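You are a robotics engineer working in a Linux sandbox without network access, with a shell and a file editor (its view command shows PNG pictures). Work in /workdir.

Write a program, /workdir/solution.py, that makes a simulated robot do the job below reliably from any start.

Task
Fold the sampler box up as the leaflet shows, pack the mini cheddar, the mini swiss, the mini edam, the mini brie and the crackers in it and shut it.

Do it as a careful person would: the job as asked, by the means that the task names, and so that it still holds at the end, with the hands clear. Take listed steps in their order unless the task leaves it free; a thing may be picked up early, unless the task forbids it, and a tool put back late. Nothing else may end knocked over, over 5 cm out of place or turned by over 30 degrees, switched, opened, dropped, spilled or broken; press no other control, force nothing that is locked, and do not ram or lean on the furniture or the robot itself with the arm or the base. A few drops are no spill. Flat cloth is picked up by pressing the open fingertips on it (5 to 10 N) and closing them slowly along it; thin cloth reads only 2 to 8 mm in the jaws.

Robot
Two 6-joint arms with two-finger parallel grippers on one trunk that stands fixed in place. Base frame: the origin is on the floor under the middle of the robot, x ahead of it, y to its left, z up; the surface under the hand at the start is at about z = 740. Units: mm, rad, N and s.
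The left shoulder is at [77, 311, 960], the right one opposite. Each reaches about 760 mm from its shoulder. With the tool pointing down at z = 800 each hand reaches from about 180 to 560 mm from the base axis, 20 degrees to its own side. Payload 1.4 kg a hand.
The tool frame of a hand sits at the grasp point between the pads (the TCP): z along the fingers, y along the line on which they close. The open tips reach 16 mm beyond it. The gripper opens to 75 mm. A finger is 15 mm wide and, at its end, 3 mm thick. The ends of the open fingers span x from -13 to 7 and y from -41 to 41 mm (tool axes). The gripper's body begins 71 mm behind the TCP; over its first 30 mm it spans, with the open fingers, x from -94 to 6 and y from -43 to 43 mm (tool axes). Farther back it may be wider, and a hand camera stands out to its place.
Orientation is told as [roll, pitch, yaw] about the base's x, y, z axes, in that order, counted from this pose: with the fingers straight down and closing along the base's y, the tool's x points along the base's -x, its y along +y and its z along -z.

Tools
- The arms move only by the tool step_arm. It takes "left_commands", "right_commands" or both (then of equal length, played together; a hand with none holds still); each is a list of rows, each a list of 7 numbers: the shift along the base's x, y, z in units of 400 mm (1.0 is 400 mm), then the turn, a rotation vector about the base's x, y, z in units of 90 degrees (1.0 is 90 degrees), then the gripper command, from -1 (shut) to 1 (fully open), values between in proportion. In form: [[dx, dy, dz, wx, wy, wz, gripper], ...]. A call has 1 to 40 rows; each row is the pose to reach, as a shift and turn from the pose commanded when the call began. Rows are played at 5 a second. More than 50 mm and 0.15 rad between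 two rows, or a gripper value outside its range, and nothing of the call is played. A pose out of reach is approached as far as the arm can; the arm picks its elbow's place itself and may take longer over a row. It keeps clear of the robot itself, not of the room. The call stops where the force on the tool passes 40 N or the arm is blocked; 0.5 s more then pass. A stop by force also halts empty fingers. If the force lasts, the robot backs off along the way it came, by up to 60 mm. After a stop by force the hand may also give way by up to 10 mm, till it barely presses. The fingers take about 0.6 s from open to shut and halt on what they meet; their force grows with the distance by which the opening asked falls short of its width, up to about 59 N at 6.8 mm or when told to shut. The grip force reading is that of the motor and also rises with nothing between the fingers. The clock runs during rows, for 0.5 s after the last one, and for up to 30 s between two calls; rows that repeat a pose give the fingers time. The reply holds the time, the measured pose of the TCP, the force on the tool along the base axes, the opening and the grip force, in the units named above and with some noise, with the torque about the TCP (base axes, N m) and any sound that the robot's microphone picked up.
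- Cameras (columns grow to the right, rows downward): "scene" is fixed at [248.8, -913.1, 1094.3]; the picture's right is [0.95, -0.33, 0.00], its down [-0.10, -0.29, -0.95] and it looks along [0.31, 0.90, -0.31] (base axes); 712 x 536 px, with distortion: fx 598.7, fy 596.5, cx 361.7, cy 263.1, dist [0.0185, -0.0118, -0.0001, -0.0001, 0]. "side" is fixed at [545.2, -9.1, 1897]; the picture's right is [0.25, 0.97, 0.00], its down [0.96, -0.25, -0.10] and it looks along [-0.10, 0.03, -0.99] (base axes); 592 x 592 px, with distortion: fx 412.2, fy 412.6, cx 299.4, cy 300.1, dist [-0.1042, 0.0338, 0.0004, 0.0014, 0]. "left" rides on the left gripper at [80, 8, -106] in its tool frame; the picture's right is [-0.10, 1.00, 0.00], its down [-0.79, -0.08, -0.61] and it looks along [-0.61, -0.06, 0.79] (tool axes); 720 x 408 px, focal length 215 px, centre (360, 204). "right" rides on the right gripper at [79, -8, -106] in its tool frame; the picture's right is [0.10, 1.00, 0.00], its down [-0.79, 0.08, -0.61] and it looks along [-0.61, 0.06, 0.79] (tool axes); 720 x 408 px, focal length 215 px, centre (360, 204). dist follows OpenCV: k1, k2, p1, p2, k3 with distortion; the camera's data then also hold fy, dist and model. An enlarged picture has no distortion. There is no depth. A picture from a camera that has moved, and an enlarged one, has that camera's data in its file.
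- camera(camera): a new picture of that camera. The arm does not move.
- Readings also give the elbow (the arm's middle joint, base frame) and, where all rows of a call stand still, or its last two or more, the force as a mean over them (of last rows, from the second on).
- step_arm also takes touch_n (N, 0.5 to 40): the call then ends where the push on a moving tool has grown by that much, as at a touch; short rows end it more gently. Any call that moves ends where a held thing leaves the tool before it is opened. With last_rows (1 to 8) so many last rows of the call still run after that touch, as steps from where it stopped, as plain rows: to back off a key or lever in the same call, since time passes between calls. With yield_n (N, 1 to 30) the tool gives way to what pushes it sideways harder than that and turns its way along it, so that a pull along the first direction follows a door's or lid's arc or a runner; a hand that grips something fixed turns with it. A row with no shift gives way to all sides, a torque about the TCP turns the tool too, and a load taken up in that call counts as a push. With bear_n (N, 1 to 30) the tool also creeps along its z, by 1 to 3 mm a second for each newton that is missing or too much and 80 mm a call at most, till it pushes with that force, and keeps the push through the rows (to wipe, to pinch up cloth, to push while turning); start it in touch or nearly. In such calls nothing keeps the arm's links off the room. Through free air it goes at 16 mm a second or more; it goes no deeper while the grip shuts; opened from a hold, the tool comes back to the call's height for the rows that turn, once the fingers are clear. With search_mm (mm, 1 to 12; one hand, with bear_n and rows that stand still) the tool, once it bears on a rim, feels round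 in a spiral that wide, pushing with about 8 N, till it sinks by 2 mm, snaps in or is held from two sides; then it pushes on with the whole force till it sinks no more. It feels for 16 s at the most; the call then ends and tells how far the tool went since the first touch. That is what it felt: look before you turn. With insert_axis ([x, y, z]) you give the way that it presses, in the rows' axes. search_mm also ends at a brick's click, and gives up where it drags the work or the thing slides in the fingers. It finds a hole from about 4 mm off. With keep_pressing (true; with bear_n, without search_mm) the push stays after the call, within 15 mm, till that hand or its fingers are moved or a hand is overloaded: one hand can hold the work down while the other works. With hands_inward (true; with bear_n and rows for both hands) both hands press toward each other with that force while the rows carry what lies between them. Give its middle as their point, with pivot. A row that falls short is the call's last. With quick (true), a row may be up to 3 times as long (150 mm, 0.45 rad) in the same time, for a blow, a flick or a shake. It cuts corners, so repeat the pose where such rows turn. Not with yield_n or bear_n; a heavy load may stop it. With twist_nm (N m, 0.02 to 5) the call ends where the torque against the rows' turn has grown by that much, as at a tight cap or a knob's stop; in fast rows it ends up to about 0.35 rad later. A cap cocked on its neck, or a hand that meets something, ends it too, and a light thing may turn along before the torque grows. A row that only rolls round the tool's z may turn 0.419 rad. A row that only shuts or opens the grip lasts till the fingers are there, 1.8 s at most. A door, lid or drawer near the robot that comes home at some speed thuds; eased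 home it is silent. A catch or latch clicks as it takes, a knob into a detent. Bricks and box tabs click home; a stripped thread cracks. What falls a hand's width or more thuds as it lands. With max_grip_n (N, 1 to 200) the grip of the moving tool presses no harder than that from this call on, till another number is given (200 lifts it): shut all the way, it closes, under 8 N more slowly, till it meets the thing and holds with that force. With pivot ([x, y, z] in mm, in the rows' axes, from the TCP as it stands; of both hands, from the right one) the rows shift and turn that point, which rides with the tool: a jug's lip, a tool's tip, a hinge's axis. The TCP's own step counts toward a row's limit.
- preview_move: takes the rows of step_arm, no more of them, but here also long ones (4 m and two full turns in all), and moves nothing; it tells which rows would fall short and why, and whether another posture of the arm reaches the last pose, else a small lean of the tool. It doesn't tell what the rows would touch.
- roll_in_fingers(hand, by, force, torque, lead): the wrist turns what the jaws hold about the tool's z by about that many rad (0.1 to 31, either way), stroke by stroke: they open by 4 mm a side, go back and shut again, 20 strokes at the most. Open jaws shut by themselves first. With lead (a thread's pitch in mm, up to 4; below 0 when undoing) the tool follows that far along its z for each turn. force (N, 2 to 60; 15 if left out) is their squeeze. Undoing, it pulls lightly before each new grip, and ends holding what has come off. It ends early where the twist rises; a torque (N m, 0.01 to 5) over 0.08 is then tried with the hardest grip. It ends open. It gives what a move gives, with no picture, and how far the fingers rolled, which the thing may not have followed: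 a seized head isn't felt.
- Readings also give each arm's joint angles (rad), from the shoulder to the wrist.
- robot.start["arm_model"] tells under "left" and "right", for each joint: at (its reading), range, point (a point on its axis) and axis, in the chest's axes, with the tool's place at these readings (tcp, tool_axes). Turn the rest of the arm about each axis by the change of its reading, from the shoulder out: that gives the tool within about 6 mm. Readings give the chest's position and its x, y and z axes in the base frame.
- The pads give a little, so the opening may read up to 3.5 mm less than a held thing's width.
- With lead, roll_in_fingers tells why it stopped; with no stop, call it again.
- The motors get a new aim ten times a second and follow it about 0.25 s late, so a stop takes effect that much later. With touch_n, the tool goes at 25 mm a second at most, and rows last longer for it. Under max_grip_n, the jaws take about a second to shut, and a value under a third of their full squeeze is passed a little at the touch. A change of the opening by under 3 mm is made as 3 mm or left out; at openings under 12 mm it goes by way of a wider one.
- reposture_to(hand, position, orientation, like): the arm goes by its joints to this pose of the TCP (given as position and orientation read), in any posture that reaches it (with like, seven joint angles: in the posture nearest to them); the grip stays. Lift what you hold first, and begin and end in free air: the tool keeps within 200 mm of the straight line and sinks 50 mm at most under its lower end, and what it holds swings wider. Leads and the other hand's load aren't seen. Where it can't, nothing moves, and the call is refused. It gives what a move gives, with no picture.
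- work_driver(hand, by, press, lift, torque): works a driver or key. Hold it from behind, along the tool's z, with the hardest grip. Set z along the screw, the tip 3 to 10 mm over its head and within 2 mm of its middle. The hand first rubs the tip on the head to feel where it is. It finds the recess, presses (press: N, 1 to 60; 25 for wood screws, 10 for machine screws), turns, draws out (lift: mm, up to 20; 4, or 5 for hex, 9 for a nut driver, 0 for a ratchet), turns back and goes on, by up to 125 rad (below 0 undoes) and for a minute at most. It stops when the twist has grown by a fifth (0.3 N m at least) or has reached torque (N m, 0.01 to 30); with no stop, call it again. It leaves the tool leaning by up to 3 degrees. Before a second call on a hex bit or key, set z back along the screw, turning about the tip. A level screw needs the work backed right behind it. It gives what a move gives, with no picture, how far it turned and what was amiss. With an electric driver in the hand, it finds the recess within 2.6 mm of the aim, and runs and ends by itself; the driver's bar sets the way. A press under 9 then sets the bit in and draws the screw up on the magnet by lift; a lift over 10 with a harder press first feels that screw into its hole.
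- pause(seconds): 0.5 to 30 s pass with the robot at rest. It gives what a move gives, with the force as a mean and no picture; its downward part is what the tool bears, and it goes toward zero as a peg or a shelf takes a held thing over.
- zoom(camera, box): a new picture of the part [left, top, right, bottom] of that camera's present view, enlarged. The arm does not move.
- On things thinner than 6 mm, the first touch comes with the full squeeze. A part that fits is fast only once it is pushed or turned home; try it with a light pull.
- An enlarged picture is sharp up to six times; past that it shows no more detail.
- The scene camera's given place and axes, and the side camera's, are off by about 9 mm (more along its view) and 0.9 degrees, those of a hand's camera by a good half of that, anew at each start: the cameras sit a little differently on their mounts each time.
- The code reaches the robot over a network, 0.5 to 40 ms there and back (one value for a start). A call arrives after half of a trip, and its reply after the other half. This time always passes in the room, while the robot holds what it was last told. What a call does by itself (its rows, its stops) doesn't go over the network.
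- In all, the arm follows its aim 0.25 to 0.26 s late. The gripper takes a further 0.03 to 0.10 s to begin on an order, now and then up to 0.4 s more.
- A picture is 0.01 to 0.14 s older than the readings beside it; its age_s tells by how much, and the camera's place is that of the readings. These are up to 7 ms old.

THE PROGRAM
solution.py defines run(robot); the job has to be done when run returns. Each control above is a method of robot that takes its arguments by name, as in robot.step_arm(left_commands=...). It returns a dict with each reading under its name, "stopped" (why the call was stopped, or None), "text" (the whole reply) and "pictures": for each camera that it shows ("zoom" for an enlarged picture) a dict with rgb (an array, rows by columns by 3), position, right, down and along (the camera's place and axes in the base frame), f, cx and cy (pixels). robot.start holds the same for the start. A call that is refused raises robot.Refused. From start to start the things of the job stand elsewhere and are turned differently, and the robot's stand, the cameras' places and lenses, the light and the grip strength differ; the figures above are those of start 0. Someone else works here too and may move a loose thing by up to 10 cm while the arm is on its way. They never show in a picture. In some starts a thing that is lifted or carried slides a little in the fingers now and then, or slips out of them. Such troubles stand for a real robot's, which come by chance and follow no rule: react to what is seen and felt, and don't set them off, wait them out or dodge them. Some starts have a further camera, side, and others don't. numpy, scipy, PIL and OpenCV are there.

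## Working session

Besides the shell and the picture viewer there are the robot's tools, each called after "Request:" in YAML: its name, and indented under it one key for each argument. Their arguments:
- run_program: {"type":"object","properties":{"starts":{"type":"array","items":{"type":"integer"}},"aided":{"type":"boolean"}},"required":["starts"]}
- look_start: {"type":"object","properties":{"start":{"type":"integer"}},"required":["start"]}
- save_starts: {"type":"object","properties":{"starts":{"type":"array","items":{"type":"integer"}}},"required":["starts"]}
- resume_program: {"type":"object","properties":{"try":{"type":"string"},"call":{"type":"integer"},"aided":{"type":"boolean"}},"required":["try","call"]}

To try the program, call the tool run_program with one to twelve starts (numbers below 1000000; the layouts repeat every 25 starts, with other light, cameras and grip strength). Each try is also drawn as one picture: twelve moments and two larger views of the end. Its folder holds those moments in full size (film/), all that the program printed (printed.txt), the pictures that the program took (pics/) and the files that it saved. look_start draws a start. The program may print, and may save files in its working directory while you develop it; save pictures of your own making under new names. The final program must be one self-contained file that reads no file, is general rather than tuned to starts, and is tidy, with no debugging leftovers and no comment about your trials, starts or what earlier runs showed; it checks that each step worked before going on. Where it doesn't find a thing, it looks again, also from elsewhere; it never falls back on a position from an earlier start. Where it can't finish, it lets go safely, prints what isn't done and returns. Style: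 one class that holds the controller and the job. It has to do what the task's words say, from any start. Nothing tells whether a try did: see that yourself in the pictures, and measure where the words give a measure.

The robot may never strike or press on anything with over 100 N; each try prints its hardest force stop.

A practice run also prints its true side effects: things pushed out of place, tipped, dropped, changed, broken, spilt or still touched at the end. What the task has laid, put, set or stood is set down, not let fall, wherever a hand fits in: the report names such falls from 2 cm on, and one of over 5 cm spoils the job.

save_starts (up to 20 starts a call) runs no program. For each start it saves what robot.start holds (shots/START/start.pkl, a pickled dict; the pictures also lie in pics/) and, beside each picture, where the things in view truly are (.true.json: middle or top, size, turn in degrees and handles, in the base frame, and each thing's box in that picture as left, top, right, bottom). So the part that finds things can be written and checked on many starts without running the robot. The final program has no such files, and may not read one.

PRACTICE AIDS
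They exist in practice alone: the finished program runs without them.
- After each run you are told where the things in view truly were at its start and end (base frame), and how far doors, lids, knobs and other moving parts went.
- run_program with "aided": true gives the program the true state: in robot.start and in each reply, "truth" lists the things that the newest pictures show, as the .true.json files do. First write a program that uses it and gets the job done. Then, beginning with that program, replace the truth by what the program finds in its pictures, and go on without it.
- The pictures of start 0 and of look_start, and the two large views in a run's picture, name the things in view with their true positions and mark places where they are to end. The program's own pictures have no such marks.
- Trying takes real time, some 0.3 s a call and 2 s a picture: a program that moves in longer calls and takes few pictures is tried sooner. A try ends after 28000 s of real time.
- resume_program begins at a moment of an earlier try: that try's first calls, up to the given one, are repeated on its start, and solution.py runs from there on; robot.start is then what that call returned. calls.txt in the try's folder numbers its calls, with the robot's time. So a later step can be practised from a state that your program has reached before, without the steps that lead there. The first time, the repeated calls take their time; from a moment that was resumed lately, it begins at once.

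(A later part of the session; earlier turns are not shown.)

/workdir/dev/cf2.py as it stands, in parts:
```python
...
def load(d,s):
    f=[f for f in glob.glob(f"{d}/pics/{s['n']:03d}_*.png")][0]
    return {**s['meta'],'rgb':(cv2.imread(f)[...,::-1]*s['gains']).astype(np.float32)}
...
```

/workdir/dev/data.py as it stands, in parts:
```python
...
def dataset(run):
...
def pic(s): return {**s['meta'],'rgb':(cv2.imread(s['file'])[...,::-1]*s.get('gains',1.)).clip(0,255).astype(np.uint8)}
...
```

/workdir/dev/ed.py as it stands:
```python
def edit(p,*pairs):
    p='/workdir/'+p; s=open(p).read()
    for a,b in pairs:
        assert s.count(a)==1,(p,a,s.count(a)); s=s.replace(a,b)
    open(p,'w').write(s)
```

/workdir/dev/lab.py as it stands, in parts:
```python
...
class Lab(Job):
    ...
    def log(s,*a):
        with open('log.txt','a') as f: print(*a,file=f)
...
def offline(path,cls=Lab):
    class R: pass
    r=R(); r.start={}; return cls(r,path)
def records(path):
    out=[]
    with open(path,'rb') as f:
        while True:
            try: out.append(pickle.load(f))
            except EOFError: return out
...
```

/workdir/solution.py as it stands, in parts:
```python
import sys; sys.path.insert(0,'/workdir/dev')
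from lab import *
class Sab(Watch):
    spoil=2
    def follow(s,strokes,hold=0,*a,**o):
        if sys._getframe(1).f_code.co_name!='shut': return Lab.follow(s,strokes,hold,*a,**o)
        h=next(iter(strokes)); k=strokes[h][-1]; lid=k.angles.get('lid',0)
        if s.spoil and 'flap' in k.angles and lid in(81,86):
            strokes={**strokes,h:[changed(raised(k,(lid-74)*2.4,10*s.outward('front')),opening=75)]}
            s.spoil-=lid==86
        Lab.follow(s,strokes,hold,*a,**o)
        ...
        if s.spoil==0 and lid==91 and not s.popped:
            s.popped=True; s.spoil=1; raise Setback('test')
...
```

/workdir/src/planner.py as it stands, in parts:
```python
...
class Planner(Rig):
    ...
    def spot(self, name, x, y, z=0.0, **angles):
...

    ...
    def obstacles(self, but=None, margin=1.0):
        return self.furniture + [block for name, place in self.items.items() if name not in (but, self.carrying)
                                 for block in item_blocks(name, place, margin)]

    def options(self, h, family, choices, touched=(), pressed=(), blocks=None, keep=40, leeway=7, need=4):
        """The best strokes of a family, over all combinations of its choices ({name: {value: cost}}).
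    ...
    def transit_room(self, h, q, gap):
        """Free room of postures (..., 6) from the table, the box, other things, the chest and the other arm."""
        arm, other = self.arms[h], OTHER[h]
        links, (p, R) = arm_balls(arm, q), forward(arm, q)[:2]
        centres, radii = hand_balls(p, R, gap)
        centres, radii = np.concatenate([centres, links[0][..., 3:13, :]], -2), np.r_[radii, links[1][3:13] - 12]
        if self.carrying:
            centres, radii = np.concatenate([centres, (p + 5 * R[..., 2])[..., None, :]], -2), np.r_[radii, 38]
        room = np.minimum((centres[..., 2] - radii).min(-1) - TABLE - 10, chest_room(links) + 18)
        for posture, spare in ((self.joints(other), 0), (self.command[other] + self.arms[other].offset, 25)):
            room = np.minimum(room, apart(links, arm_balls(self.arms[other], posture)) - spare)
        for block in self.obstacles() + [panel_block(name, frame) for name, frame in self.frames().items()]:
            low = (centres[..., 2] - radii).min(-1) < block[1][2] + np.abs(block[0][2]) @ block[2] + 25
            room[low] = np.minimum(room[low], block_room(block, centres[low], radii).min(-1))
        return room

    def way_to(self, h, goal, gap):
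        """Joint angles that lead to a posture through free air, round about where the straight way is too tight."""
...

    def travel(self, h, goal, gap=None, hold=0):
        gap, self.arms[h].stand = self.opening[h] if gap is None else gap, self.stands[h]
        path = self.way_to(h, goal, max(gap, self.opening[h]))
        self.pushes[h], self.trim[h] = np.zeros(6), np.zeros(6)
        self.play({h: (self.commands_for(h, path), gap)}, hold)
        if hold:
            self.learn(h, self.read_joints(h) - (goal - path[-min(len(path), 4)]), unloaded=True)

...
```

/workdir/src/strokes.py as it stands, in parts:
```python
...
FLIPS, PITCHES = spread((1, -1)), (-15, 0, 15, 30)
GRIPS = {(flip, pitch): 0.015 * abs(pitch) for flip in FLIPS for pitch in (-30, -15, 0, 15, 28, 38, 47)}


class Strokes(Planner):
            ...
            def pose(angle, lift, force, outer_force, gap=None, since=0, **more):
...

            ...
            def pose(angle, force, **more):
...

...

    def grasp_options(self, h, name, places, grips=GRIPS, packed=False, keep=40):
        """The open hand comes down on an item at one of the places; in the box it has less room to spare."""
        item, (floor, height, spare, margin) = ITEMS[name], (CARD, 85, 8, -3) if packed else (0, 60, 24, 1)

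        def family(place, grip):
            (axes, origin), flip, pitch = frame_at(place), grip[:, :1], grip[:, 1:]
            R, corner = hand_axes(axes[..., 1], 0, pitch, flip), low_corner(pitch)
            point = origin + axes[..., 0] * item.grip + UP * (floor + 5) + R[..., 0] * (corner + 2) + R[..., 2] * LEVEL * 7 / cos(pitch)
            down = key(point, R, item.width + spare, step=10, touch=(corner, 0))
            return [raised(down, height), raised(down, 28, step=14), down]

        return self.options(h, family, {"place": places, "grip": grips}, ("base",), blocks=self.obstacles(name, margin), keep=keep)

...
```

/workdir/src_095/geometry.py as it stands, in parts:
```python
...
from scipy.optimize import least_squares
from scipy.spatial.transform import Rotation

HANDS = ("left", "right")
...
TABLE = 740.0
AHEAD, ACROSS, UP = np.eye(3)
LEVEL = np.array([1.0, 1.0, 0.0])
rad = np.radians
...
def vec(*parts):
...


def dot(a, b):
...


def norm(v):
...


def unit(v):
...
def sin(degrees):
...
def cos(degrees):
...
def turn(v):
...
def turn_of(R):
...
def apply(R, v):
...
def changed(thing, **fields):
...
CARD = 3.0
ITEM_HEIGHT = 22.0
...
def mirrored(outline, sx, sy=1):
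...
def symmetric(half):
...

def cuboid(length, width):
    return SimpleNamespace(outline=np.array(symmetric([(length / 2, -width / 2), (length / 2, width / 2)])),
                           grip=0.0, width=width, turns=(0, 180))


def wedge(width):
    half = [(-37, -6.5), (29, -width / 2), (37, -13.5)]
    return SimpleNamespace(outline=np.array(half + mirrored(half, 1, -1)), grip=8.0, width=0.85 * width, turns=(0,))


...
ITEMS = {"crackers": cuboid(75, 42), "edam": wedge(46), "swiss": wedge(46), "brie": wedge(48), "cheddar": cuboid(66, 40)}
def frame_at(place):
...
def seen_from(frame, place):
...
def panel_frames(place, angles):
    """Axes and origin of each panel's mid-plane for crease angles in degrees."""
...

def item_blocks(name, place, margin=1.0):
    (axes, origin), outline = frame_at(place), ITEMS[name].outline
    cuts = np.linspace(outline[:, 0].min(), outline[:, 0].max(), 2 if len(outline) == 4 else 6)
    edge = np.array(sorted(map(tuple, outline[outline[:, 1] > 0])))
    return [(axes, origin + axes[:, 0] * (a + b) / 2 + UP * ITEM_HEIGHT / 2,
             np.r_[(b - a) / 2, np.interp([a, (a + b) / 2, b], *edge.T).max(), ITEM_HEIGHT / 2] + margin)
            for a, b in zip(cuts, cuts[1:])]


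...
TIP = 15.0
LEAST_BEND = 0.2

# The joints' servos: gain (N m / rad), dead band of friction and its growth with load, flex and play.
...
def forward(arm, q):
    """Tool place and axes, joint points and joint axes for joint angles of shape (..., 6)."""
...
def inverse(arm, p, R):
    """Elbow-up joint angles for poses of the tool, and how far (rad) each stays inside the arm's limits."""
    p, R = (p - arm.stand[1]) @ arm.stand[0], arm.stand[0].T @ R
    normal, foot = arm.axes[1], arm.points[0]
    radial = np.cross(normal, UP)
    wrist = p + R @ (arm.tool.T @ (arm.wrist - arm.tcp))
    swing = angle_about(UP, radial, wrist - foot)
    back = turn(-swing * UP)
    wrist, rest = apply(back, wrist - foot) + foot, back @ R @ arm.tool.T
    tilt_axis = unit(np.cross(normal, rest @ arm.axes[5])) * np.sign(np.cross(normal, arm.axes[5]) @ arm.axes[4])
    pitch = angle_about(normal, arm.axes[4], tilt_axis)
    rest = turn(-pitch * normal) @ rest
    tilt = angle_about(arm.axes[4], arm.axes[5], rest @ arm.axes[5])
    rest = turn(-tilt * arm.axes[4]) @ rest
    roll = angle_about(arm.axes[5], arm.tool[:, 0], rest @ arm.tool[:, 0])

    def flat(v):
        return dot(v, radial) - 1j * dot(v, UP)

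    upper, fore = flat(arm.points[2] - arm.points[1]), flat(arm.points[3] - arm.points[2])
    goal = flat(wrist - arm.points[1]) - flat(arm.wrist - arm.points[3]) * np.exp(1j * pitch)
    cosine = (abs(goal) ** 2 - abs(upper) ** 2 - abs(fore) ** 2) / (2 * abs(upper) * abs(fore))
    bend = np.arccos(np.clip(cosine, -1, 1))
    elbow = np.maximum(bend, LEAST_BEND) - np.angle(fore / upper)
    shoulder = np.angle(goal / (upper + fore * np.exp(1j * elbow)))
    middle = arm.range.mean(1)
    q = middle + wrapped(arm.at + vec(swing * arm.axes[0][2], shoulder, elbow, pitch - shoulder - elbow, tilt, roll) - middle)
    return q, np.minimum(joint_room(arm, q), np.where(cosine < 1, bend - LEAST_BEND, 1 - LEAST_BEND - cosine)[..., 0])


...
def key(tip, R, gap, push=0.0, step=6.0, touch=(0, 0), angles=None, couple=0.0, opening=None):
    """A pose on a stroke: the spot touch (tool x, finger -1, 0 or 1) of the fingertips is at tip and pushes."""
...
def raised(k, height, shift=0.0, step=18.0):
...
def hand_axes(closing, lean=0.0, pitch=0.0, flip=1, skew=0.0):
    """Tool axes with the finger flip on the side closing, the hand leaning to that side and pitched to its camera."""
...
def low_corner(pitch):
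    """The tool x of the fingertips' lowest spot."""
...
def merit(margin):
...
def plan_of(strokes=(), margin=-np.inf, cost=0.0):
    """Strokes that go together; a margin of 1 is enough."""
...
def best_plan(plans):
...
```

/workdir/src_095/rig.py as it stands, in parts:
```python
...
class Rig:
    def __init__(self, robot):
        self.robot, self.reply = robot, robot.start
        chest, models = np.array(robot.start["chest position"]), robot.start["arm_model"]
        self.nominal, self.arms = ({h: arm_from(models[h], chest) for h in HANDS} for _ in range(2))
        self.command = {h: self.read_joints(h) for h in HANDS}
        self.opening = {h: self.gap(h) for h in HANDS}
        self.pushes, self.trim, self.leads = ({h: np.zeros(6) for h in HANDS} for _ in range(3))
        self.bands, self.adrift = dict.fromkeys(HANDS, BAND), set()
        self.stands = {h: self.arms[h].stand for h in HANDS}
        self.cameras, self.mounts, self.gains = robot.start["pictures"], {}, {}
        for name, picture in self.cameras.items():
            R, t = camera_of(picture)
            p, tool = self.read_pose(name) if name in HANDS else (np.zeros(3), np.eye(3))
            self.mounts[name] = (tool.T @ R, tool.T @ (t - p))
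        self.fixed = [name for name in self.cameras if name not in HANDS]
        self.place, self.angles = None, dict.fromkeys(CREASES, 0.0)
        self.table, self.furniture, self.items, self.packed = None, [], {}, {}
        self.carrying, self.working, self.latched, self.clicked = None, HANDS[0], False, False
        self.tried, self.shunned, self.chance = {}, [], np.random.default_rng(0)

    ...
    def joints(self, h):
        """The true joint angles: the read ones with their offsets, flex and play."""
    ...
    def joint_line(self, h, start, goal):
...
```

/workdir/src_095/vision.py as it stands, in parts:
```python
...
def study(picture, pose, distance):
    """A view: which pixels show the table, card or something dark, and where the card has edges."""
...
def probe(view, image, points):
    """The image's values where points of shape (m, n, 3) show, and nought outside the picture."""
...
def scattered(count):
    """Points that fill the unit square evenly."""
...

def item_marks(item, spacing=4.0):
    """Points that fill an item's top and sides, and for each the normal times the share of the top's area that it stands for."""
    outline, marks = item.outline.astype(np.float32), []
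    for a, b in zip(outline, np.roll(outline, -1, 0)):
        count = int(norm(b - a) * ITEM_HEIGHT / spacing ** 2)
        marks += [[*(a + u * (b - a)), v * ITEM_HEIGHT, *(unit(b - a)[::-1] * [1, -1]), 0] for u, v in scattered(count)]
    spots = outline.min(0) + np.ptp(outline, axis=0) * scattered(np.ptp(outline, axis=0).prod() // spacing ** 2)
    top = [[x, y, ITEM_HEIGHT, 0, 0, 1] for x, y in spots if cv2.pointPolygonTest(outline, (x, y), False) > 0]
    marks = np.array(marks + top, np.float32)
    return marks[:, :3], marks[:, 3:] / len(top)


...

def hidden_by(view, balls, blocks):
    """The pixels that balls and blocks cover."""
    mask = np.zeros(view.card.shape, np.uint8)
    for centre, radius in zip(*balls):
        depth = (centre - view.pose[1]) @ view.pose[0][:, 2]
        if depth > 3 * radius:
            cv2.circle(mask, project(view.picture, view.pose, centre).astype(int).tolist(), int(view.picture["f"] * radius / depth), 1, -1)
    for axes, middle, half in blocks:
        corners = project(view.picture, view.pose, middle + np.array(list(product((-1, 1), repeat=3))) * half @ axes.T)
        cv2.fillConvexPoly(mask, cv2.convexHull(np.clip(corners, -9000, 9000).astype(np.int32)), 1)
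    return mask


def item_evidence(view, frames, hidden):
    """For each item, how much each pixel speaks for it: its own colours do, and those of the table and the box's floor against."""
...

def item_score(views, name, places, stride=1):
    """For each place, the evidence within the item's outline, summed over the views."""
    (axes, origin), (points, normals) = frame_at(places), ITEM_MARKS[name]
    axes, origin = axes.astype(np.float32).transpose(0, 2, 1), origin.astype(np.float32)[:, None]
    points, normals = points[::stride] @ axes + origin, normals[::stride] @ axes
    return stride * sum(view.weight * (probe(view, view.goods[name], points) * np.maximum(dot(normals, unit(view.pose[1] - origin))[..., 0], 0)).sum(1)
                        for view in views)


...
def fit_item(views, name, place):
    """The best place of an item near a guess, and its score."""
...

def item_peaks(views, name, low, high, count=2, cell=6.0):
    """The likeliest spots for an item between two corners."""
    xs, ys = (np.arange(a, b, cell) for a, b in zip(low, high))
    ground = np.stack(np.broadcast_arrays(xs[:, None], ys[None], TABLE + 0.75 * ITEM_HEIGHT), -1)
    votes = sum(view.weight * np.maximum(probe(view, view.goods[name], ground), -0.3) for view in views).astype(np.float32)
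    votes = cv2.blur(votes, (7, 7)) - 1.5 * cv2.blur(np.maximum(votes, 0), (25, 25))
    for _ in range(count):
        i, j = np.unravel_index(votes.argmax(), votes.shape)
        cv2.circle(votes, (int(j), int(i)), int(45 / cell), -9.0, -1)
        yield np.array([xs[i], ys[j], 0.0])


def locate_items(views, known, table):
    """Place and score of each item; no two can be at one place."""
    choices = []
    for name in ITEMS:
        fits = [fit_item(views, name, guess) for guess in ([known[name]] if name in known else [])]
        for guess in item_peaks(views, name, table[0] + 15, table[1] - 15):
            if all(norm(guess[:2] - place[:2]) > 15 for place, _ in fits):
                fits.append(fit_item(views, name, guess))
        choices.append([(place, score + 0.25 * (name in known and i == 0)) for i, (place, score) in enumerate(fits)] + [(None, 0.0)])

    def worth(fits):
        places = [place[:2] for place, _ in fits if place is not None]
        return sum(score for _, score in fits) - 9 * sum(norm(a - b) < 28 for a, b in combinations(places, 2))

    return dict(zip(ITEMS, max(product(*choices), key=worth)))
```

View /workdir/runs/095_start0/sb2074.jpg

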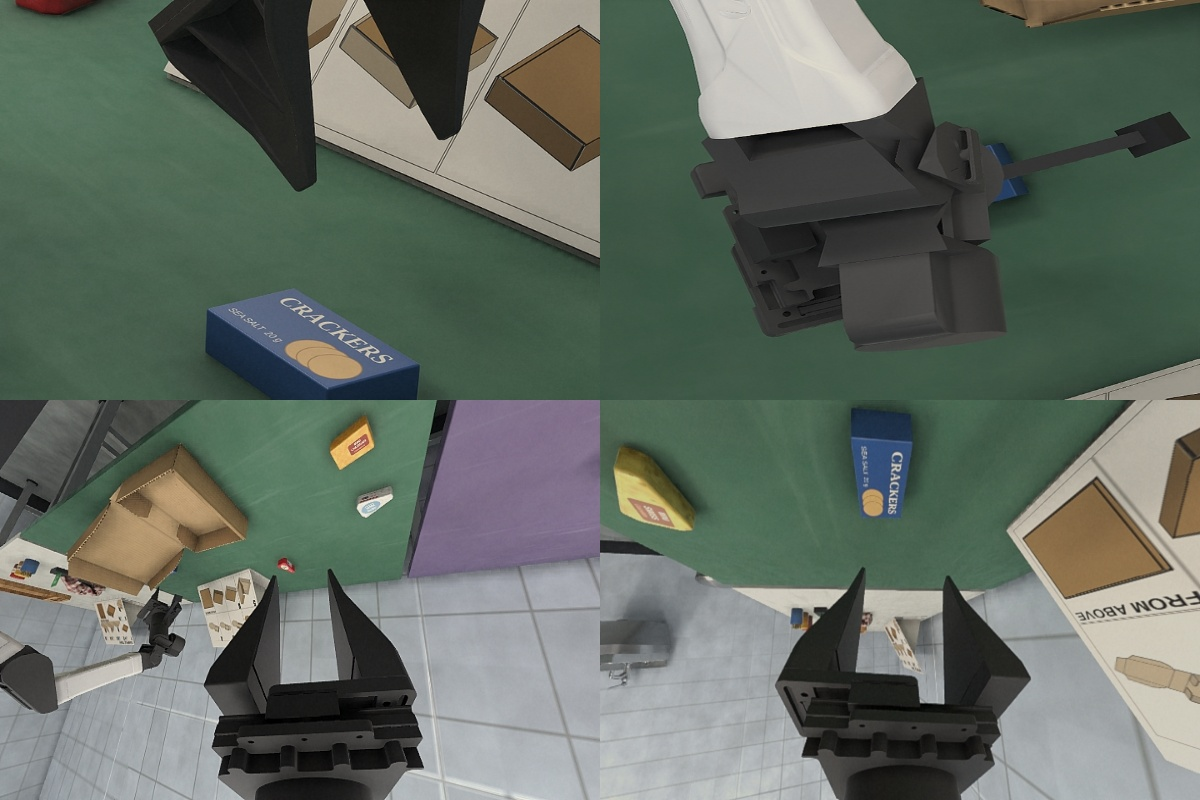

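```bash
cd /workdir/dev; cat > t_h.py <<'E'
from data import *
R=dataset('095_start0'); C=[r for r in R if r['kind']=='confirm' and r['item']=='crackers']; seen=set()
c=offline('/workdir/runs/095_start0/state1869.pkl'); arm=c.arms['right']; arm.stand=c.stands['right']
for r in C:
    k=tuple((np.degrees(r['q'][[2,5]])/[2,20]).round())
    if k in seen: continue
    seen.add(k); s=r['shots'][0]; p={**s['meta'],'rgb':pic(s)['rgb'].astype(np.float32)}
    v=study(p,s['pose'],200); V=SimpleNamespace(picture=p,pose=s['pose'],goods=item_evidence(v,panel_frames(r['place'],r['angles']),np.zeros(v.card.shape)),weight=1.)
    best=[]
    for d in np.arange(-14,4,.5):
        t,T=forward(arm,r['q']+rad(d)*np.array([0,0.,1,0,0,0]))[:2]; M=c.mounts['right']; V.pose=(T@M[0],t+T@M[1])
        best.append((item_score([V],'crackers',r['truth'][2]['crackers'][None])[0],d))
    V.pose=s['pose']; pl,sc=fit_item([V],'crackers',r['items']['crackers'])
    print(s['n'],np.degrees(r['q']).round(),'elbow error',max(best)[1],'%.2f'%max(best)[0],'fit',(pl-r['items']['crackers'])[:2],'%.2f'%sc)
E
python t_h.py | cut -c1-220
```

```text
1863 [ -2.  75.  28.  70. 127.  75.] elbow error -10.0 0.74 fit [-20.  20.] -0.23
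1899 [ -2.  75.  29.  71. 127.  75.] elbow error -9.0 0.82 fit [-20.  20.] -0.19
1933 [  3.  73.  37.  67. 119. -97.] elbow error -2.5 0.69 fit [-8. -5.] 0.71
2268 [ -2.  72.  31.  69. 127.  76.] elbow error -7.0 0.80 fit [-20.  20.] 0.09
2446 [  3.  75.  33.  68. 120. -97.] elbow error -5.5 0.76 fit [-20.  -3.] 0.57
```

```bash
cd /workdir/dev; cat > t_h.py <<'E'
from data import *
for d in sorted(glob.glob('/workdir/runs/09[35]_start*')):
    f=sorted(glob.glob(d+'/state*.pkl'),key=lambda f:int(re.findall(r'(\d+).pkl',f)[0]))[0]; c=offline(f); R,dd,a=c.bias
    true=R.T@(c.place[:2]-dd)
    print(d[-11:].ljust(12),'bias',c.place[:2]-true,'%.1f'%np.degrees(a),*[f"{h[0]} {np.degrees(c.arms[h].offset)} {c.stands[h][0]@c.arms[h].points[0]+c.stands[h][1]-c.arms[h].points[0]} {np.degrees(turn_of(c.stands[h][0]))[:2]}" for h in HANDS])
E
python t_h.py | cut -c1-220
```

```text
/093_start0  bias [16.6  5.4] 0.9 l [-0.2  0.3 -0.3 -2.3  0.2 -2.3] [5.2 1.7 0.6] [ 0.1 -1.1] r [ 0.3 -0.3 -0.6 -5.2 -1.3 -0.7] [-6.3 -1.8  0.6] [-0.1 -0.7]
/093_start1  bias [-15.9   5.2] 0.6 l [-0.6 -0.2 -0.7  7.3  0.7 -0.3] [ 9.3 -1.9 -7.1] [-0.  -0.6] r [ 0.3  0.1 -0.3  0.5 -0.9 -2.5] [-8.7  1.9 -1.8] [-0.2 -0.8]
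093_start11  bias [-2.4  0.8] 0.7 l [-0.3  0.3 -0.   2.3  0.3  2.4] [ 8.2 -0.6 -2.4] [ 0.1 -1.2] r [ 0.5 -0.3 -0.6 -1.5  0.8 -0.6] [-8.5  0.6 -1.5] [-0.  -0.5]
093_start16  bias [4.1 1.9] -0.1 l [-0.2 -0.1 -0.2  0.6 -0.2  1. ] [ 6.4  1.5 -1.3] [ 0.1 -0.8] r [ 0.3 -0.2 -0.3 -2.8 -0.1 -1.4] [-6.1 -1.5  0.1] [ 0.1 -0.6]
093_start17  bias [1.2 2.5] 0.0 l [-0.5 -0.   0.1  0.9 -1.2 -4.6] [ 4.9 -0.2 -2.6] [ 0.1 -1. ] r [-0.   0.3 -0.3 -1.9 -0.8 -0.2] [-5.2  0.2  0.2] [-0. -1.]
/093_start2  bias [8.2 0.3] -0.1 l [ 0.1 -0.  -0.4 -0.6  1.8  1.9] [ 5.2 -1.9 -0.3] [-0.1 -0.5] r [ 0.8 -0.2 -0.8 -3.3  1.4 -4.4] [-5.7  1.9 -0.2] [ 0.1 -0.3]
093_start22  bias [-3.5 -2.2] -0.1 l [ 0.3 -0.1  0.  -0.7 -0.2 -2.5] [-1.6 -1.6  0.2] [ 0.1 -0.7] r [ 0.2  0.1 -0.8  2.1  1.5 -0.3] [ 1.5  1.7 -3.9] [-0.1 -0.8]
/093_start3  bias [-2.6 -1.5] 0.2 l [ 0.3 -0.1 -0.3 -0.2  0.3  4. ] [-1.7  1.  -0.6] [ 0.1 -0.6] r [ 0.1 -0.1 -0.3  1.1  0.5 -0.8] [ 1.7 -1.1 -3.9] [ 0.  -0.9]
/093_start5  bias [ 0.3 -7.2] -0.7 l [ 0.8  0.1 -0.2 -1.8  0.6  0.5] [-3.1 -2.7  1.2] [ 0.  -0.7] r [ 0.4 -0.3 -0.7  2.2  3.5 -2. ] [ 3.2  2.8 -5.4] [-0.1 -0.7]
/093_start9  bias [-7.8 -0.1] 0.1 l [ 0.3 -0.4 -0.6  1.2  1.4  3.4] [-3.7  0.3 -1.3] [-0.1 -0.2] r [-0.1  0.  -0.8  3.2 -0.6 -1.7] [ 4.3 -0.2 -4.1] [-0.1 -0.7]
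/095_start0  bias [16.6  5.5] 0.9 l [-0.2  0.3 -0.4 -2.2  0.2 -2.3] [5.2 1.6 0. ] [ 0.1 -1.1] r [ 0.3 -0.2 -0.6 -5.2 -1.3 -0.7] [-6.3 -1.8  0.4] [-0.1 -0.7]
/095_start1  bias [-15.7   5.2] 0.6 l [-0.6 -0.3 -0.7  7.3  0.6 -0.3] [ 9.5 -2.  -7.2] [ 0.  -0.6] r [ 0.3  0.1 -0.3  0.5 -0.9 -2.5] [-8.9  2.  -1.8] [-0.1 -0.9]
095_start10  bias [ 3.  -1.7] -0.3 l [-0.3  0.4 -0.1 -1.1 -1.3 -0.5] [0.3 0.4 0.6] [ 0.1 -1.2] r [-0.3  0.3 -0.5 -0.4  0.1  0.6] [-0.  -0.4 -0.5] [ 0.  -0.8]
095_start11  bias [-2.3  0.2] 0.6 l [-0.2  0.3  0.   2.3  0.3  2.3] [ 8.7 -1.  -2. ] [ 0.1 -1.1] r [ 0.3 -0.4 -0.6 -1.5  0.8 -0.6] [-9.   1.  -1.8] [-0.  -0.5]
095_start12  bias [ 5.6 -1.1] 0.4 l [ 0.2 -0.  -0.5 -2.2  0.6  1.3] [-3.7 -0.2  0.4] [ 0.1 -0.6] r [-0.2 -0.2 -0.2 -0.6 -0.4 -0.3] [ 3.7  0.1 -0.8] [-0.  -0.6]
/095_start2  bias [8.3 0.5] -0.1 l [ 0.1 -0.1 -0.4 -0.6  1.8  1.9] [ 5.2 -1.8 -0.6] [-0.1 -0.5] r [ 0.8 -0.2 -0.8 -3.3  1.4 -4.4] [-5.7  1.8 -0.1] [ 0.1 -0.3]
/095_start4  bias [ 2.  -2.9] -0.2 l [ 0.2  0.4 -0.3 -2.2 -1.  -1.7] [-4.  -0.2  0.5] [ 0.1 -1.1] r [-0.2  0.1  0.2  0.4  0.2 -3.8] [ 4.3  0.2 -2.4] [-0.1 -1.2]
/095_start6  bias [-4.9 -1.1] 0.4 l [-0.   0.   0.2  2.3 -0.3 -3.1] [ 7.1 -1.6 -3.2] [ 0.1 -1. ] r [ 0.7  0.   0.2 -1.2  2.4  0.2] [-7.   1.6 -1. ] [ 0.1 -1.1]
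/095_start7  bias [4.3 0.6] -0.1 l [ 0.3  0.1 -0.5 -1.6  0.6 -3.2] [-2.3 -0.9  0.2] [ 0.1 -0.6] r [ 0.1  0.2 -0.5 -0.9  0.1 -1.4] [ 1.9  1.  -0.6] [-0.1 -0.8]
/095_start8  bias [-9.9  4.6] 1.3 l [ 0.  -0.2  0.6  4.5  1.4 -2.2] [ 9.8  0.4 -1.8] [ 0.2 -0.9] r [ 1.   0.5 -0.3 -1.7  0.7  1.2] [-9.9 -0.5 -0.5] [ 0.  -1.3]
```

```bash
cd /workdir/dev
cat > t_h.py <<'E'
from data import *
for d in sorted(glob.glob('/workdir/runs/09[35]_start*')):
    txt=open(d+'/log.txt').read(); M=records(d+'/moves.pkl')
    for m in re.finditer(r'^@(\d+) t=\d+ (pack|move) the (\w+) \S+ (\w).*\n   SETBACK (\d+) (.*?left.*?) (pack|set_aside|bring_box)(\S*)',txt,re.M):
        h={'l':'left','r':'right'}[m[4]]; a,b=int(m[1]),int(m[5]); X=[x for x in M if a<x['n']<=b]; G=[x for x in X if x[h]['grip']>1.5]
        c=offline(d+f'/state{a}.pkl'); P=lambda x:forward(c.arms[h],x[h]['q']+c.arms[h].offset)[0]-TABLE*UP
        print(d[-11:],m[3],m[6][:30],m[8][-30:],'dt %.1f'%(X[-1]['t']-G[0]['t']),'from',P(G[0]).round(),'at',P(X[-1]).round(),[(round(x[h]['gap'],1),round(x[h]['grip'])) for x in X if x['t']>=G[0]['t']][:5])
E
python t_h.py | cut -c1-260
```

```text
/093_start1 swiss row 3 (right): held thing left ocate/carry/follow/follow/play dt 1.7 from [ 370. -407.   23.] at [ 371. -407.   84.] [(44.8, 4), (31.1, 0)]
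093_start17 edam row 3 (left): held thing left  ocate/carry/follow/follow/play dt 2.6 from [424. 389.  26.] at [423. 387.  87.] [(47.3, 4), (18.7, 0)]
/093_start5 edam row 6 (left): 40 N  /carry/follow/follow/play dt 0.0 from [418. 478.  24.] at [418. 478.  24.] [(42.2, 8)]
/093_start9 swiss row 8 (right): held thing left /carry/set_down/travel/play dt 4.0 from [ 412. -424.   23.] at [ 487. -353.  249.] [(39.8, 7), (39.8, 8), (20.4, 0)]
/093_start9 cheddar row 10 (left): held thing left /carry/set_down/travel/play dt 5.1 from [501. 467.  26.] at [531. 254. 153.] [(40.0, 7), (40.0, 7), (8.0, 0)]
095_start10 brie row 2 (left): held thing left  /carry/set_down/travel/play dt 2.8 from [511. 431.  24.] at [510. 417.  75.] [(46.4, 3), (46.2, 3), (23.8, 0)]
095_start12 swiss row 8 (right): held thing left /carry/set_down/travel/play dt 4.6 from [ 311. -471.   22.] at [ 457. -408.  169.] [(40.5, 7), (40.5, 6), (8.8, 0)]
/095_start2 edam row 19 (left): held thing left /carry/set_down/travel/play dt 5.8 from [475. 564.  24.] at [479.  93. 156.] [(39.6, 9), (39.6, 9), (26.2, 0)]
/095_start2 brie row 4 (left): held thing left  ocate/carry/follow/follow/play dt 2.1 from [696. 443.  25.] at [698. 444.  93.] [(46.3, 4), (30.7, 0)]
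/095_start4 cheddar row 11 (left): held thing left /carry/set_down/travel/play dt 4.4 from [301. 487.  23.] at [460. 304. 117.] [(40.1, 7), (39.9, 7), (20.5, 0)]
/095_start7 edam row 24 (left): held thing left ate/carry/set_down/travel/play dt 6.5 from [408. 357.  24.] at [416. 410.  83.] [(43.5, 4), (43.5, 5), (32.7, 0)]
/095_start7 brie row 16 (left): held thing left /carry/set_down/travel/play dt 5.2 from [502. 273.  23.] at [474. 115. 142.] [(46.7, 5), (46.7, 5), (32.8, 0)]
/095_start7 brie row 8 (left): held thing left  /carry/set_down/travel/play dt 4.2 from [420. 180.  23.] at [514. 180. 204.] [(44.4, 6), (44.4, 5), (23.1, 0)]
/095_start8 swiss row 14 (right): held thing lef /carry/set_down/travel/play dt 5.3 from [ 491. -431.   26.] at [ 636. -131.  254.] [(42.6, 6), (42.6, 6), (22.4, 0)]
```

```bash
cd /workdir/dev; grep -A2 -h "fetch the" ../runs/09[35]_start*/log.txt | grep -v "^--" | grep -E "fetch|goods" | cut -c1-150 | head -50; grep -c "fetch the" ../runs/09[35]_start*/log.txt | grep -v ":0"
cat > t_h.py <<'E'
from data import *
d='/workdir/runs/095_start11'; M=records(d+'/moves.pkl'); c=offline(d+'/state2133.pkl' if os.path.exists(d+'/state2133.pkl') else sorted(glob.glob(d+'/state21*'))[0])
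for m in M:
    if 2140<m['n']<2160:
        x=m['right']; p,R=forward(c.arms['right'],x['q']+c.arms['right'].offset)[:2]; print(m['n'],(p+15*R[:,2]-TABLE*UP).round(),x['F'],np.degrees(x['q']).round(),x['push'][:3])
E
python t_h.py
```

```text
@2092 t=1689 fetch the crackers 2.3 l1.9 goa=[547_130_-39],til=55,spi=0
     goods: crackers off 12
@2117 t=1716 fetch the crackers 3.9 l4.0 goa=[539_177_-43],til=12,spi=135
@2181 t=1780 fetch the edam 3.0 l2.9 goa=[534_286___0],til=55,spi=135
     goods: 7 views edam off 194
@2379 t=1944 fetch the swiss 4.3 r2.8 goa=[_548_-446___-2],til=12,spi=0
     goods: 7 views
@2195 t=1844 fetch the swiss -inf 
   SETBACK 2227 no way to fetch swiss pack/relocate
@2227 t=1869 fetch the swiss -inf 
   SETBACK 2254 no way to fetch swiss pack/relocate
@2254 t=1886 fetch the swiss -inf 
   SETBACK 2274 no way to fetch swiss pack/relocate
@2274 t=1911 fetch the swiss -inf 
   SETBACK 2301 no way to fetch swiss pack/relocate
@2301 t=1921 fetch the swiss -inf 
   SETBACK 2316 no way to fetch swiss pack/relocate
@2316 t=1938 fetch the swiss -inf 
END Stuck('fetch the swiss')
@2211 t=1707 fetch the crackers -inf 
   SETBACK 2235 no way to fetch crackers bring_box/set_aside/relocate
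@2235 t=1718 fetch the crackers -inf 
   SETBACK 2250 no way to fetch crackers bring_box/set_aside/relocate
@2250 t=1729 fetch the crackers -inf 
   SETBACK 2265 no way to fetch crackers bring_box/set_aside/relocate
@2265 t=1740 fetch the crackers -inf 
   SETBACK 2280 no way to fetch crackers bring_box/set_aside/relocate
@2280 t=1751 fetch the crackers -inf 
   SETBACK 2295 no way to fetch crackers bring_box/set_aside/relocate
@2295 t=1762 fetch the crackers -inf 
END Stuck('fetch the crackers')
@1848 t=1492 fetch the brie 3.0 l2.6 goa=[551_343___2],til=55,spi=0
     goods: 10 views brie off 12
@2080 t=1662 fetch the brie 3.9 l4.8 goa=[538_348__-2],til=25,spi=0
     goods: brie off 8
@2133 t=1592 fetch the crackers 3.2 r4.4 goa=[_574_-358___-4],til=45,spi=90
     goods: crackers off 131
@2158 t=1614 fetch the crackers 3.1 r4.3 goa=[_575_-358____2],til=45,spi=90
     goods: crackers off 131
@2183 t=1636 fetch the crackers 3.1 r4.2 goa=[_576_-358____2],til=45,spi=90
     goods: crackers off 130
@2206 t=1657 fetch the crackers 3.1 r4.2 goa=[_576_-358____2],til=45,spi=90
     goods: crackers off 130
@2231 t=1679 fetch the crackers 3.1 r4.2 goa=[_576_-358____2],til=45,spi=90
     goods: crackers off 131
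@2256 t=1701 fetch the crackers 3.1 r4.1 goa=[_577_-358____2],til=45,spi=90
END Stuck('fetch the crackers')
@708 t=594 fetch the swiss 3.7 r3.5 goa=[_579_-199___-1],til=25,spi=135
     goods: swiss off 7
@1693 t=1325 fetch the crackers 3.6 r4.1 goa=[_568_-390____1],til=25,spi=180
../runs/093_start16/log.txt:4
../runs/093_start17/log.txt:7
../runs/093_start22/log.txt:7
../runs/093_start9/log.txt:1
../runs/095_start1/log.txt:1
../runs/095_start11/log.txt:7
../runs/095_start2/log.txt:1
../runs/095_start6/log.txt:2
../runs/095_start7/log.txt:6
../runs/095_start8/log.txt:112
2141 [ 692. -323.   84.] [-4.4  0.  -0.4] [-2. 59. 62. 16. 89.  1.] [0. 0. 0.]
2144 [ 698. -332.   63.] [-4.9  0.7 -0.2] [-3. 62. 59. 15. 89.  1.] [0. 0. 0.]
2146 [ 708. -332.   46.] [-5.   1.2  0.4] [-3. 67. 56. 14. 89.  1.] [0. 0. 0.]
2148 [ 709. -332.   47.] [-0.3  0.   0.9] [-3. 66. 56. 13. 89.  1.] [0. 0. 0.]
2150 [ 704. -332.   39.] [-2.2  0.5  0.7] [-3. 67. 56. 14. 89.  1.] [0. 0. 0.]
2152 [ 705. -332.   40.] [ 4.  -0.7 -1.5] [-3. 66. 58. 12. 89.  1.] [0. 0. 0.]
2154 [ 709. -331.   48.] [-3.8  0.4  0.1] [-3. 67. 56. 14. 89.  1.] [0. 0. 0.]
2156 [ 578. -362.   82.] [-0.2 -0.6 -1.8] [ -8.  35. 105.  -5.  86.  -3.] [0. 0. 0.]
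2158 [ 279. -387.  272.] [1.1 0.1 1.1] [-36. -16. 111.  71.  59. -46.] [0. 0. 0.]
```

```bash
cd /workdir; cp -r src src_098; cat dev/ed.py; grep -n "self.items\|ITEMS\|ITEM_HEIGHT\|ITEM_MARKS\|self.packed\|carrying" src/*.py | cut -c1-60 | awk -F: '{print $1":"$2}' | tr '\n' ' '; cat dev/build.py; cat dev/sm.py
```

```text
def edit(p,*pairs):
    p='/workdir/'+p; s=open(p).read()
    for a,b in pairs:
        assert s.count(a)==1,(p,a,s.count(a)); s=s.replace(a,b)
    open(p,'w').write(s)
src/geometry.py:107 src/geometry.py:161 src/geometry.py:207 src/geometry.py:210 src/geometry.py:211 src/job.py:8 src/job.py:184 src/job.py:195 src/job.py:200 src/job.py:204 src/job.py:213 src/job.py:343 src/job.py:349 src/job.py:355 src/job.py:359 src/job.py:371 src/job.py:383 src/job.py:394 src/job.py:400 src/job.py:412 src/job.py:413 src/job.py:437 src/planner.py:19 src/planner.py:106 src/rig.py:21 src/rig.py:22 src/rig.py:145 src/sight.py:151 src/sight.py:162 src/sight.py:166 src/sight.py:167 src/sight.py:170 src/sight.py:172 src/sight.py:173 src/sight.py:177 src/sight.py:178 src/sight.py:180 src/sight.py:185 src/sight.py:187 src/strokes.py:393 src/strokes.py:411 src/strokes.py:419 src/strokes.py:420 src/vision.py:392 src/vision.py:393 src/vision.py:395 src/vision.py:400 src/vision.py:434 src/vision.py:443 src/vision.py:460 src/vision.py:472 src/vision.py:483 """Merge src/ into one file: python dev/build.py [target]"""
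import re,sys
HEAD='''"""Fold the sampler box, pack the goods in it and shut it.

The program looks before each step: it fits a model of the creased card to the pictures, picks the next step that the
leaflet allows, plans it as strokes of the fingertips, plays them, and looks again to see what came of it.
Lengths are in mm, forces in N, crease angles in degrees and all other angles in rad unless named otherwise.
"""
'''
top,body=[],[]
for name in 'geometry vision rig planner strokes sight job'.split():
    s=open(f'/workdir/src/{name}.py').read()
    s=re.sub(r'^from \w+ import \*\n','',s,flags=re.M)
    parts=re.split(r'^class (?:Rig|Planner|Strokes|Sight|Job)\b.*:\n',s,flags=re.M)
    if parts[0].strip():
        if name=='strokes': top.append('# ------------------------------------------------------------------ the folds\n\n'+parts[0].strip('\n'))
        elif name=='job': top[-1]+='\n'+parts[0].strip('\n')
        else: top.append(parts[0].strip('\n'))
    body+=[p.strip('\n') for p in parts[1:]]
s=HEAD+'\n\n\n'.join(top)+'\n\n\nclass SamplerBoxJob:\n    """The controller of both arms, and the job."""\n\n'+'\n\n'.join(body)+'\n\n\ndef run(robot):\n    SamplerBoxJob(robot).run()\n'
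s=re.sub(r'^ *self\.tightest = .*\n','',s,flags=re.M).replace('self.errors = errors','errors')
compile(s,'solution','exec')
open(sys.argv[1] if len(sys.argv)>1 else '/workdir/solution.py','w').write(s); print(s.count('\n'),'lines')
"""Compact log: steps that went without trouble are left out. python sm.py RUN [start...] [-from N]"""
import sys,glob,re
a=sys.argv[1:]; since=0
if '-from' in a: i=a.index('-from'); since=int(a[i+1]); a=a[:i]
for d in sorted(glob.glob(f'/workdir/runs/{a[0]}_*'),key=lambda d:int(d.split('start')[-1])):
    if a[1:] and d.split('start')[-1] not in a[1:]: continue
    print('==',d.split('/')[-1]); B=re.split(r'\n(?=@|END|end )',open(d+'/log.txt').read().strip()); lab=lambda b:(re.match(r'@\d+ t=\d+ (.*?) -?(\d+\.\d|inf)',b) or [0,b])[1]
    L=[lab(b) for b in B]; last=None
    for i,b in enumerate(B):
        n=re.match(r'@(\d+)',b)
        if n and int(n[1])<since: continue
        b=re.sub(r' ?\[(settle [0-6]|fix [^]]*\]|\d+ heard[^]]*|\d+ STOP row \d+ \(\w+\): held thing left tool)\]|\n +goods: \d views(?=\n|$)','',b)
        again=L[i] in L[i+1:] and not L[i].startswith(('make way','move'))
        if again or re.search('SETBACK|WRONG|lost|TRUE|tilt|STOP|tight|^END|^end|settle|inf',b):
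            k=re.sub(r'@\d+ t=\d+','',b)
            if k!=last: print(' '.join(l.strip()[:230] for l in b.split('\n')[:5]).replace('  ',' '))
            last=k
```

```bash
cd /workdir; cat > /tmp/e1.py <<'E'
import sys; sys.path.insert(0,'/workdir/dev')
from ed import edit
edit('src/geometry.py',
('from scipy.spatial.transform','from scipy.spatial import ConvexHull\nfrom scipy.spatial.transform'),
('''def cuboid(length, width):
    return SimpleNamespace(outline=np.array(symmetric([(length / 2, -width / 2), (length / 2, width / 2)])),
                           grip=0.0, width=width, turns=(0, 180))


def wedge(width):
    half = [(-37, -6.5), (29, -width / 2), (37, -13.5)]
    return SimpleNamespace(outline=np.array(half + mirrored(half, 1, -1)), grip=8.0, width=0.85 * width, turns=(0,))
''','''def prism(outline, grip, skews, turns):
    """The shape of an item that lies flat. The jaws close across it at x = grip, turned by one of the skews."""
    corners = np.array([(x, y, z) for x, y in outline for z in (0, ITEM_HEIGHT)])
    return SimpleNamespace(outline=np.array(outline), corners=corners, height=ITEM_HEIGHT, grip=grip, skews=skews, turns=turns,
                           width=np.ptp(corners[:, 1]) * cos(skews[0]))


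def cuboid(length, width):
    return prism(symmetric([(length / 2, -width / 2), (length / 2, width / 2)]), 0.0, (0,), (0, 180))


def wedge(width):
    """A wedge is held between one flank and the opposite corner; by both flanks it would squeeze out."""
    half = [(-37, -6.5), (29, -width / 2), (37, -13.5)]
    return prism(half + mirrored(half, 1, -1), 23.0, (14, -14), (0,))


def on_edge(flat):
    """The shape of an item that has tumbled onto a flank."""
    corners = flat.corners @ (turn(AHEAD * np.pi / 2) @ turn(UP * rad(flat.skews[0]))).T
    low, size = corners.min(0), np.ptp(corners, axis=0)
    return changed(cuboid(*size[:2]), corners=corners - low - size * LEVEL / 2, height=size[2], grip=flat.grip / 3, turns=flat.turns)
'''),
('''def item_blocks(name, place, margin=1.0):
    (axes, origin), outline = frame_at(place), ITEMS[name].outline
''','''def item_corners(item, place):
    axes, origin = frame_at(place)
    return origin + item.corners @ axes.T


def item_blocks(item, margin=1.0):
    (axes, origin), outline = frame_at(item.place), item.outline
'''),
('''+ UP * ITEM_HEIGHT / 2,
             np.r_[(b - a) / 2, np.interp([a, (a + b) / 2, b], *edge.T).max(), ITEM_HEIGHT / 2] + margin)''','''+ UP * item.height / 2,
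             np.r_[(b - a) / 2, np.interp([a, (a + b) / 2, b], *edge.T).max(), item.height / 2] + margin)'''),
('LEAST_BEND = 0.2\n',''),
('''    elbow = np.maximum(bend, LEAST_BEND) - np.angle(fore / upper)
''','''    # The readings can't be trusted with the elbow nearly straight, least of all where the wrist reads too far in.
    least = 0.24 + 1.5 * max(-arm.offset[3], 0)
    elbow = np.maximum(bend, least) - np.angle(fore / upper)
'''),
('np.where(cosine < 1, bend - LEAST_BEND, 1 - LEAST_BEND - cosine)','np.where(cosine < 1, bend - least, 1 - least - cosine)'),
)
s=open('src/vision.py').read()
a=s.index('def item_marks'); b=s.index('def hidden_by')
s=s[:a]+'''def item_marks(shape, spacing=4.0):
    """Points that fill a shape's faces, and for each the normal times the share of a flat item's top that it stands for."""
    hull, marks = ConvexHull(shape.corners), []
    for (a, b, c), normal in zip(shape.corners[hull.simplices], hull.equations[:, :3]):
        spots = scattered(norm(np.cross(b - a, c - a)) // spacing ** 2 * (normal[2] > -0.9))
        marks += [[*(a + u * (b - a) + v * (c - a)), *normal] for u, v in spots if u + v < 1]
    marks = np.array(marks, np.float32)
    return marks[:, :3], marks[:, 3:] * np.float32(spacing ** 2 * ITEM_HEIGHT / hull.volume)


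# An item is one of its shapes with a place; its odds count toward its score.
SHAPES = {name: [changed(shape, name=name, marks=item_marks(shape), odds=odds) for shape, odds in ((flat, 0), (on_edge(flat), -0.1))]
          for name, flat in ITEMS.items()}


'''+s[b:]
a=s.index('def item_score'); b=s.index('def item_peaks')
s=s[:a]+'''def item_score(views, item, places, stride=1):
    """For each place, the evidence within the item's outline, summed over the views."""
    (axes, origin), (points, normals) = frame_at(places), item.marks
    axes, origin = axes.astype(np.float32).transpose(0, 2, 1), origin.astype(np.float32)[:, None]
    points, normals = points[::stride] @ axes + origin, normals[::stride] @ axes
    return stride * sum(view.weight * (probe(view, view.goods[item.name], points) * np.maximum(dot(normals, unit(view.pose[1] - origin))[..., 0], 0)).sum(1)
                        for view in views)


def clutter(views, name, place):
    """How much of the same evidence there is round about a place."""
    ring = frame_at(place)[1] + turn(np.linspace(0, 2 * np.pi, 40)[:, None] * UP)[None] @ vec(70, 0, ITEM_HEIGHT / 2)
    return sum(view.weight * np.maximum(probe(view, view.goods[name], ring), 0).mean() for view in views)


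def fit_item(views, item, most=180):
    """The item at its best place nearby, turned by about most degrees at the most, with its score."""
    place = item.place
    for step, turns, stride in ((6, range(-most, most + 1, 15), 5), (3, range(-12, 13, 4), 2), (1, range(-4, 5, 2), 1)):
        shifts = step * np.arange(-2, 3)
        places = place + np.array(list(product(shifts, shifts, rad(turns))))
        scores = item_score(views, item, places, stride)
        place = places[scores.argmax()]
    return changed(item, place=place, score=scores.max() - 2 * clutter(views, item.name, place) + item.odds)


def fit_shapes(views, name, place):
    return max((fit_item(views, changed(shape, place=place)) for shape in SHAPES[name]), key=lambda item: item.score)


'''+s[b:]
a=s.index('def locate_items')
s=s[:a]+'''def locate_items(views, known, packed, table):
    """The items that the views show, with their scores. Known ones rather stay as they are, and no two can be at one place."""
    choices = []
    for name in ITEMS:
        spots, fits = list(item_peaks(views, name, table[0] + 15, table[1] - 15)), []
        if name in known:
            old = known[name]
            fits.append(fit_item(views, changed(old, odds=0.8 if name in packed else 0.25), 0))
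            spots = [old.place] + [spot for spot in spots if norm(spot[:2] - old.place[:2]) > 15]
        choices.append(fits + [fit_shapes(views, name, spot) for spot in spots] + [None])

    def worth(items):
        items = [item for item in items if item]
        return sum(item.score for item in items) - 9 * sum(norm(a.place[:2] - b.place[:2]) < 24 for a, b in combinations(items, 2))

    return {item.name: item for item in max(product(*choices), key=worth) if item}
'''
open('src/vision.py','w').write(s)

edit('src/rig.py',
('self.table, self.furniture, self.items, self.packed = None, [], {}, {}','self.table, self.furniture, self.items, self.packed, self.close_views = None, [], {}, {}, []'))

edit('src/planner.py',
('''        return self.furniture + [block for name, place in self.items.items() if name not in (but, self.carrying)
                                 for block in item_blocks(name, place, margin)]
''','''        buts = (but, self.carrying and self.carrying.name)
        return self.furniture + [block for name, item in self.items.items() if name not in buts for block in item_blocks(item, margin)]

    def is_inside(self, place):
        return self.latched and np.abs(seen_from(self.place, place)[:2]).max() < 95
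'''),
('''            centres, radii = np.concatenate([centres, (p + 5 * R[..., 2])[..., None, :]], -2), np.r_[radii, 38]
''','''            load = p[..., None, :] + self.carrying.corners @ np.swapaxes(R, -1, -2)
            centres, radii = np.concatenate([centres, load], -2), np.r_[radii, np.full(load.shape[-2], 3)]
'''),
('''    def travel(self, h, goal, gap=None, hold=0):
        gap, self.arms[h].stand = self.opening[h] if gap is None else gap, self.stands[h]
        path = self.way_to(h, goal, max(gap, self.opening[h]))
''','''    def low_way_to(self, h, goal, gap):
        """Joint angles that carry an item to a posture as low as the things in between allow, so that it could not fall far."""
        arm, start = self.arms[h], self.joints(h)
        index, heights = np.arange(4 + int(1.5 * len(self.joint_line(h, start, goal)))), np.arange(45, 300, 15)
        u = index[:, None] / index[-1]
        p, R = forward(arm, start + u * (goal - start))[:2]
        best = (np.inf, None)
        for bulge in (0, 50, 100, 150):
            ground = (p + bulge * np.sin(np.pi * u) * unit((p - arm.points[0]) * LEVEL)) * LEVEL
            q = inverse(arm, ground + (TABLE + heights[:, None, None]) * UP, R)[0].clip(*(arm.range + [0.08, -0.08]).T)
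            free = self.transit_room(h, q, gap) > 12
            levels = (free.argmax(0) - 2 * np.maximum(np.abs(index - index[:, None]) - 1, 0)).max(1)
            if free[levels, index].all() and np.abs(np.diff(q[levels, index], axis=0)).max() < 0.4:
                best = min(best, (levels.mean() + bulge / 100, q[levels, index]), key=lambda b: b[0])
        if best[1] is None:
            return self.way_to(h, goal, gap)
        return np.vstack([self.joint_line(h, start, best[1][0]), best[1][1:], self.joint_line(h, best[1][-1], goal)])

    def travel(self, h, goal, gap=None, hold=0):
        gap, self.arms[h].stand = self.opening[h] if gap is None else gap, self.stands[h]
        path = (self.low_way_to if self.carrying else self.way_to)(h, goal, max(gap, self.opening[h]))
'''))

s=open('src/strokes.py').read()
a=s.index('    def grasp_options')
s=s[:a]+'''    def grasp_options(self, h, name, places, grips=None, keep=40):
        """The open hand comes down on an item at one of the places; in the box it has less room to spare."""
        item, inside = self.items[name], any(map(self.is_inside, places))
        floor, height, spare, margin = (CARD, 75, 8, -3) if inside else (0, 60, 24, 1)
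        if grips is None:
            grips = {(flip, pitch, skew): 0.015 * abs(pitch) for flip in FLIPS for pitch in (-30, -15, 0, 15, 28, 38, 47) for skew in item.skews}

        def family(place, grip):
            (axes, origin), (flip, pitch, skew) = frame_at(place), grip.T[..., None]
            R, corner = hand_axes(axes[..., 1], 0, pitch, flip, skew), low_corner(pitch)
            point = origin + apply(axes, vec(item.grip, -0.1 * skew, floor + 5)) + R[..., 0] * (corner + 2) + R[..., 2] * LEVEL * 7 / cos(pitch)
            down = key(point, R, item.width + spare, step=10, touch=(corner, 0))
            return [raised(down, height), raised(down, item.height + 6, step=14), down]

        return self.options(h, family, {"place": places, "grip": grips}, ("base",), blocks=self.obstacles(name, margin), keep=keep)

    def graspable(self, h, name, places, grips=None):
        return {tuple(o.pick["place"]) for o in self.grasp_options(h, name, places, grips, keep=1000) if o.margin > 1}

    def plan_move(self, name, places):
        """The best grasp and set-down, by either hand, that bring an item to one of the places ({place: cost})."""
        plans = []
        for h in HANDS:
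            picks = {tuple(o.pick["grip"]): o for o in self.grasp_options(h, name, {tuple(self.items[name].place): 0})}
            for put in self.grasp_options(h, name, places, {grip: o.cost - merit(min(o.margin, 1)) for grip, o in picks.items()}):
                pick = picks[tuple(put.pick["grip"])]
                plans.append(plan_of([pick, put], min(pick.margin, put.margin), pick.cost + places[tuple(put.pick["place"])]))
        return best_plan(plans)

    def fetch_options(self, h, name, goals):
        """The fingertips on an item's top slide it to one of the goals ({place: cost}). Leaning sideways they would not grip."""
        item = self.items[name]
        axes, origin = frame_at(item.place)
        top = origin + axes[:, 0] * item.grip / 3 + UP * item.height
        inward = unit((self.arms[h].points[0] - top) * LEVEL)

        def family(goal, hand):
            R, way = hand_axes(inward, hand[:, :1]) @ turn(UP * rad(hand[:, 1:] + 90)), frame_at(goal)[1] - origin
            near, last = key(top + 10 * UP, R, 0, step=12), key(top + way, R, 0)
            slide = [key(top + way * u, R, 0, 2 * (u > 0) * unit(way) - 4 * UP, 9) for u in np.linspace(0, 1, 4)]
            return [raised(near, 45, 15 * inward), near, key(top, R, 0, step=4), *slide, last, raised(last, 50)]

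        hands = {(tilt, spin): 0.02 * abs(tilt - 12) for tilt in (0, 12, 25, 35, 45, 55, 62, 69) for spin in range(0, 360, 45)
                 if tilt * abs(sin(spin)) < 19}
        return self.options(h, family, {"goal": goals, "hand": hands}, blocks=self.obstacles(name))
'''
open('src/strokes.py','w').write(s)
edit('src/strokes.py',('GRIPS = {(flip, pitch): 0.015 * abs(pitch) for flip in FLIPS for pitch in (-30, -15, 0, 15, 28, 38, 47)}\n',''))
E
python /tmp/e1.py; cd dev; python - <<'E'
from lab import *
inward=np.array([-1.,0,0])
for spin in (0,90): print(spin,(hand_axes(inward,45)@turn(UP*rad(spin))).T)
E
```

```text
0 [[ 0.  -1.   0. ]
 [-0.7  0.  -0.7]
 [ 0.7  0.  -0.7]]
90 [[-0.7 -0.  -0.7]
 [-0.   1.  -0. ]
 [ 0.7  0.  -0.7]]
```

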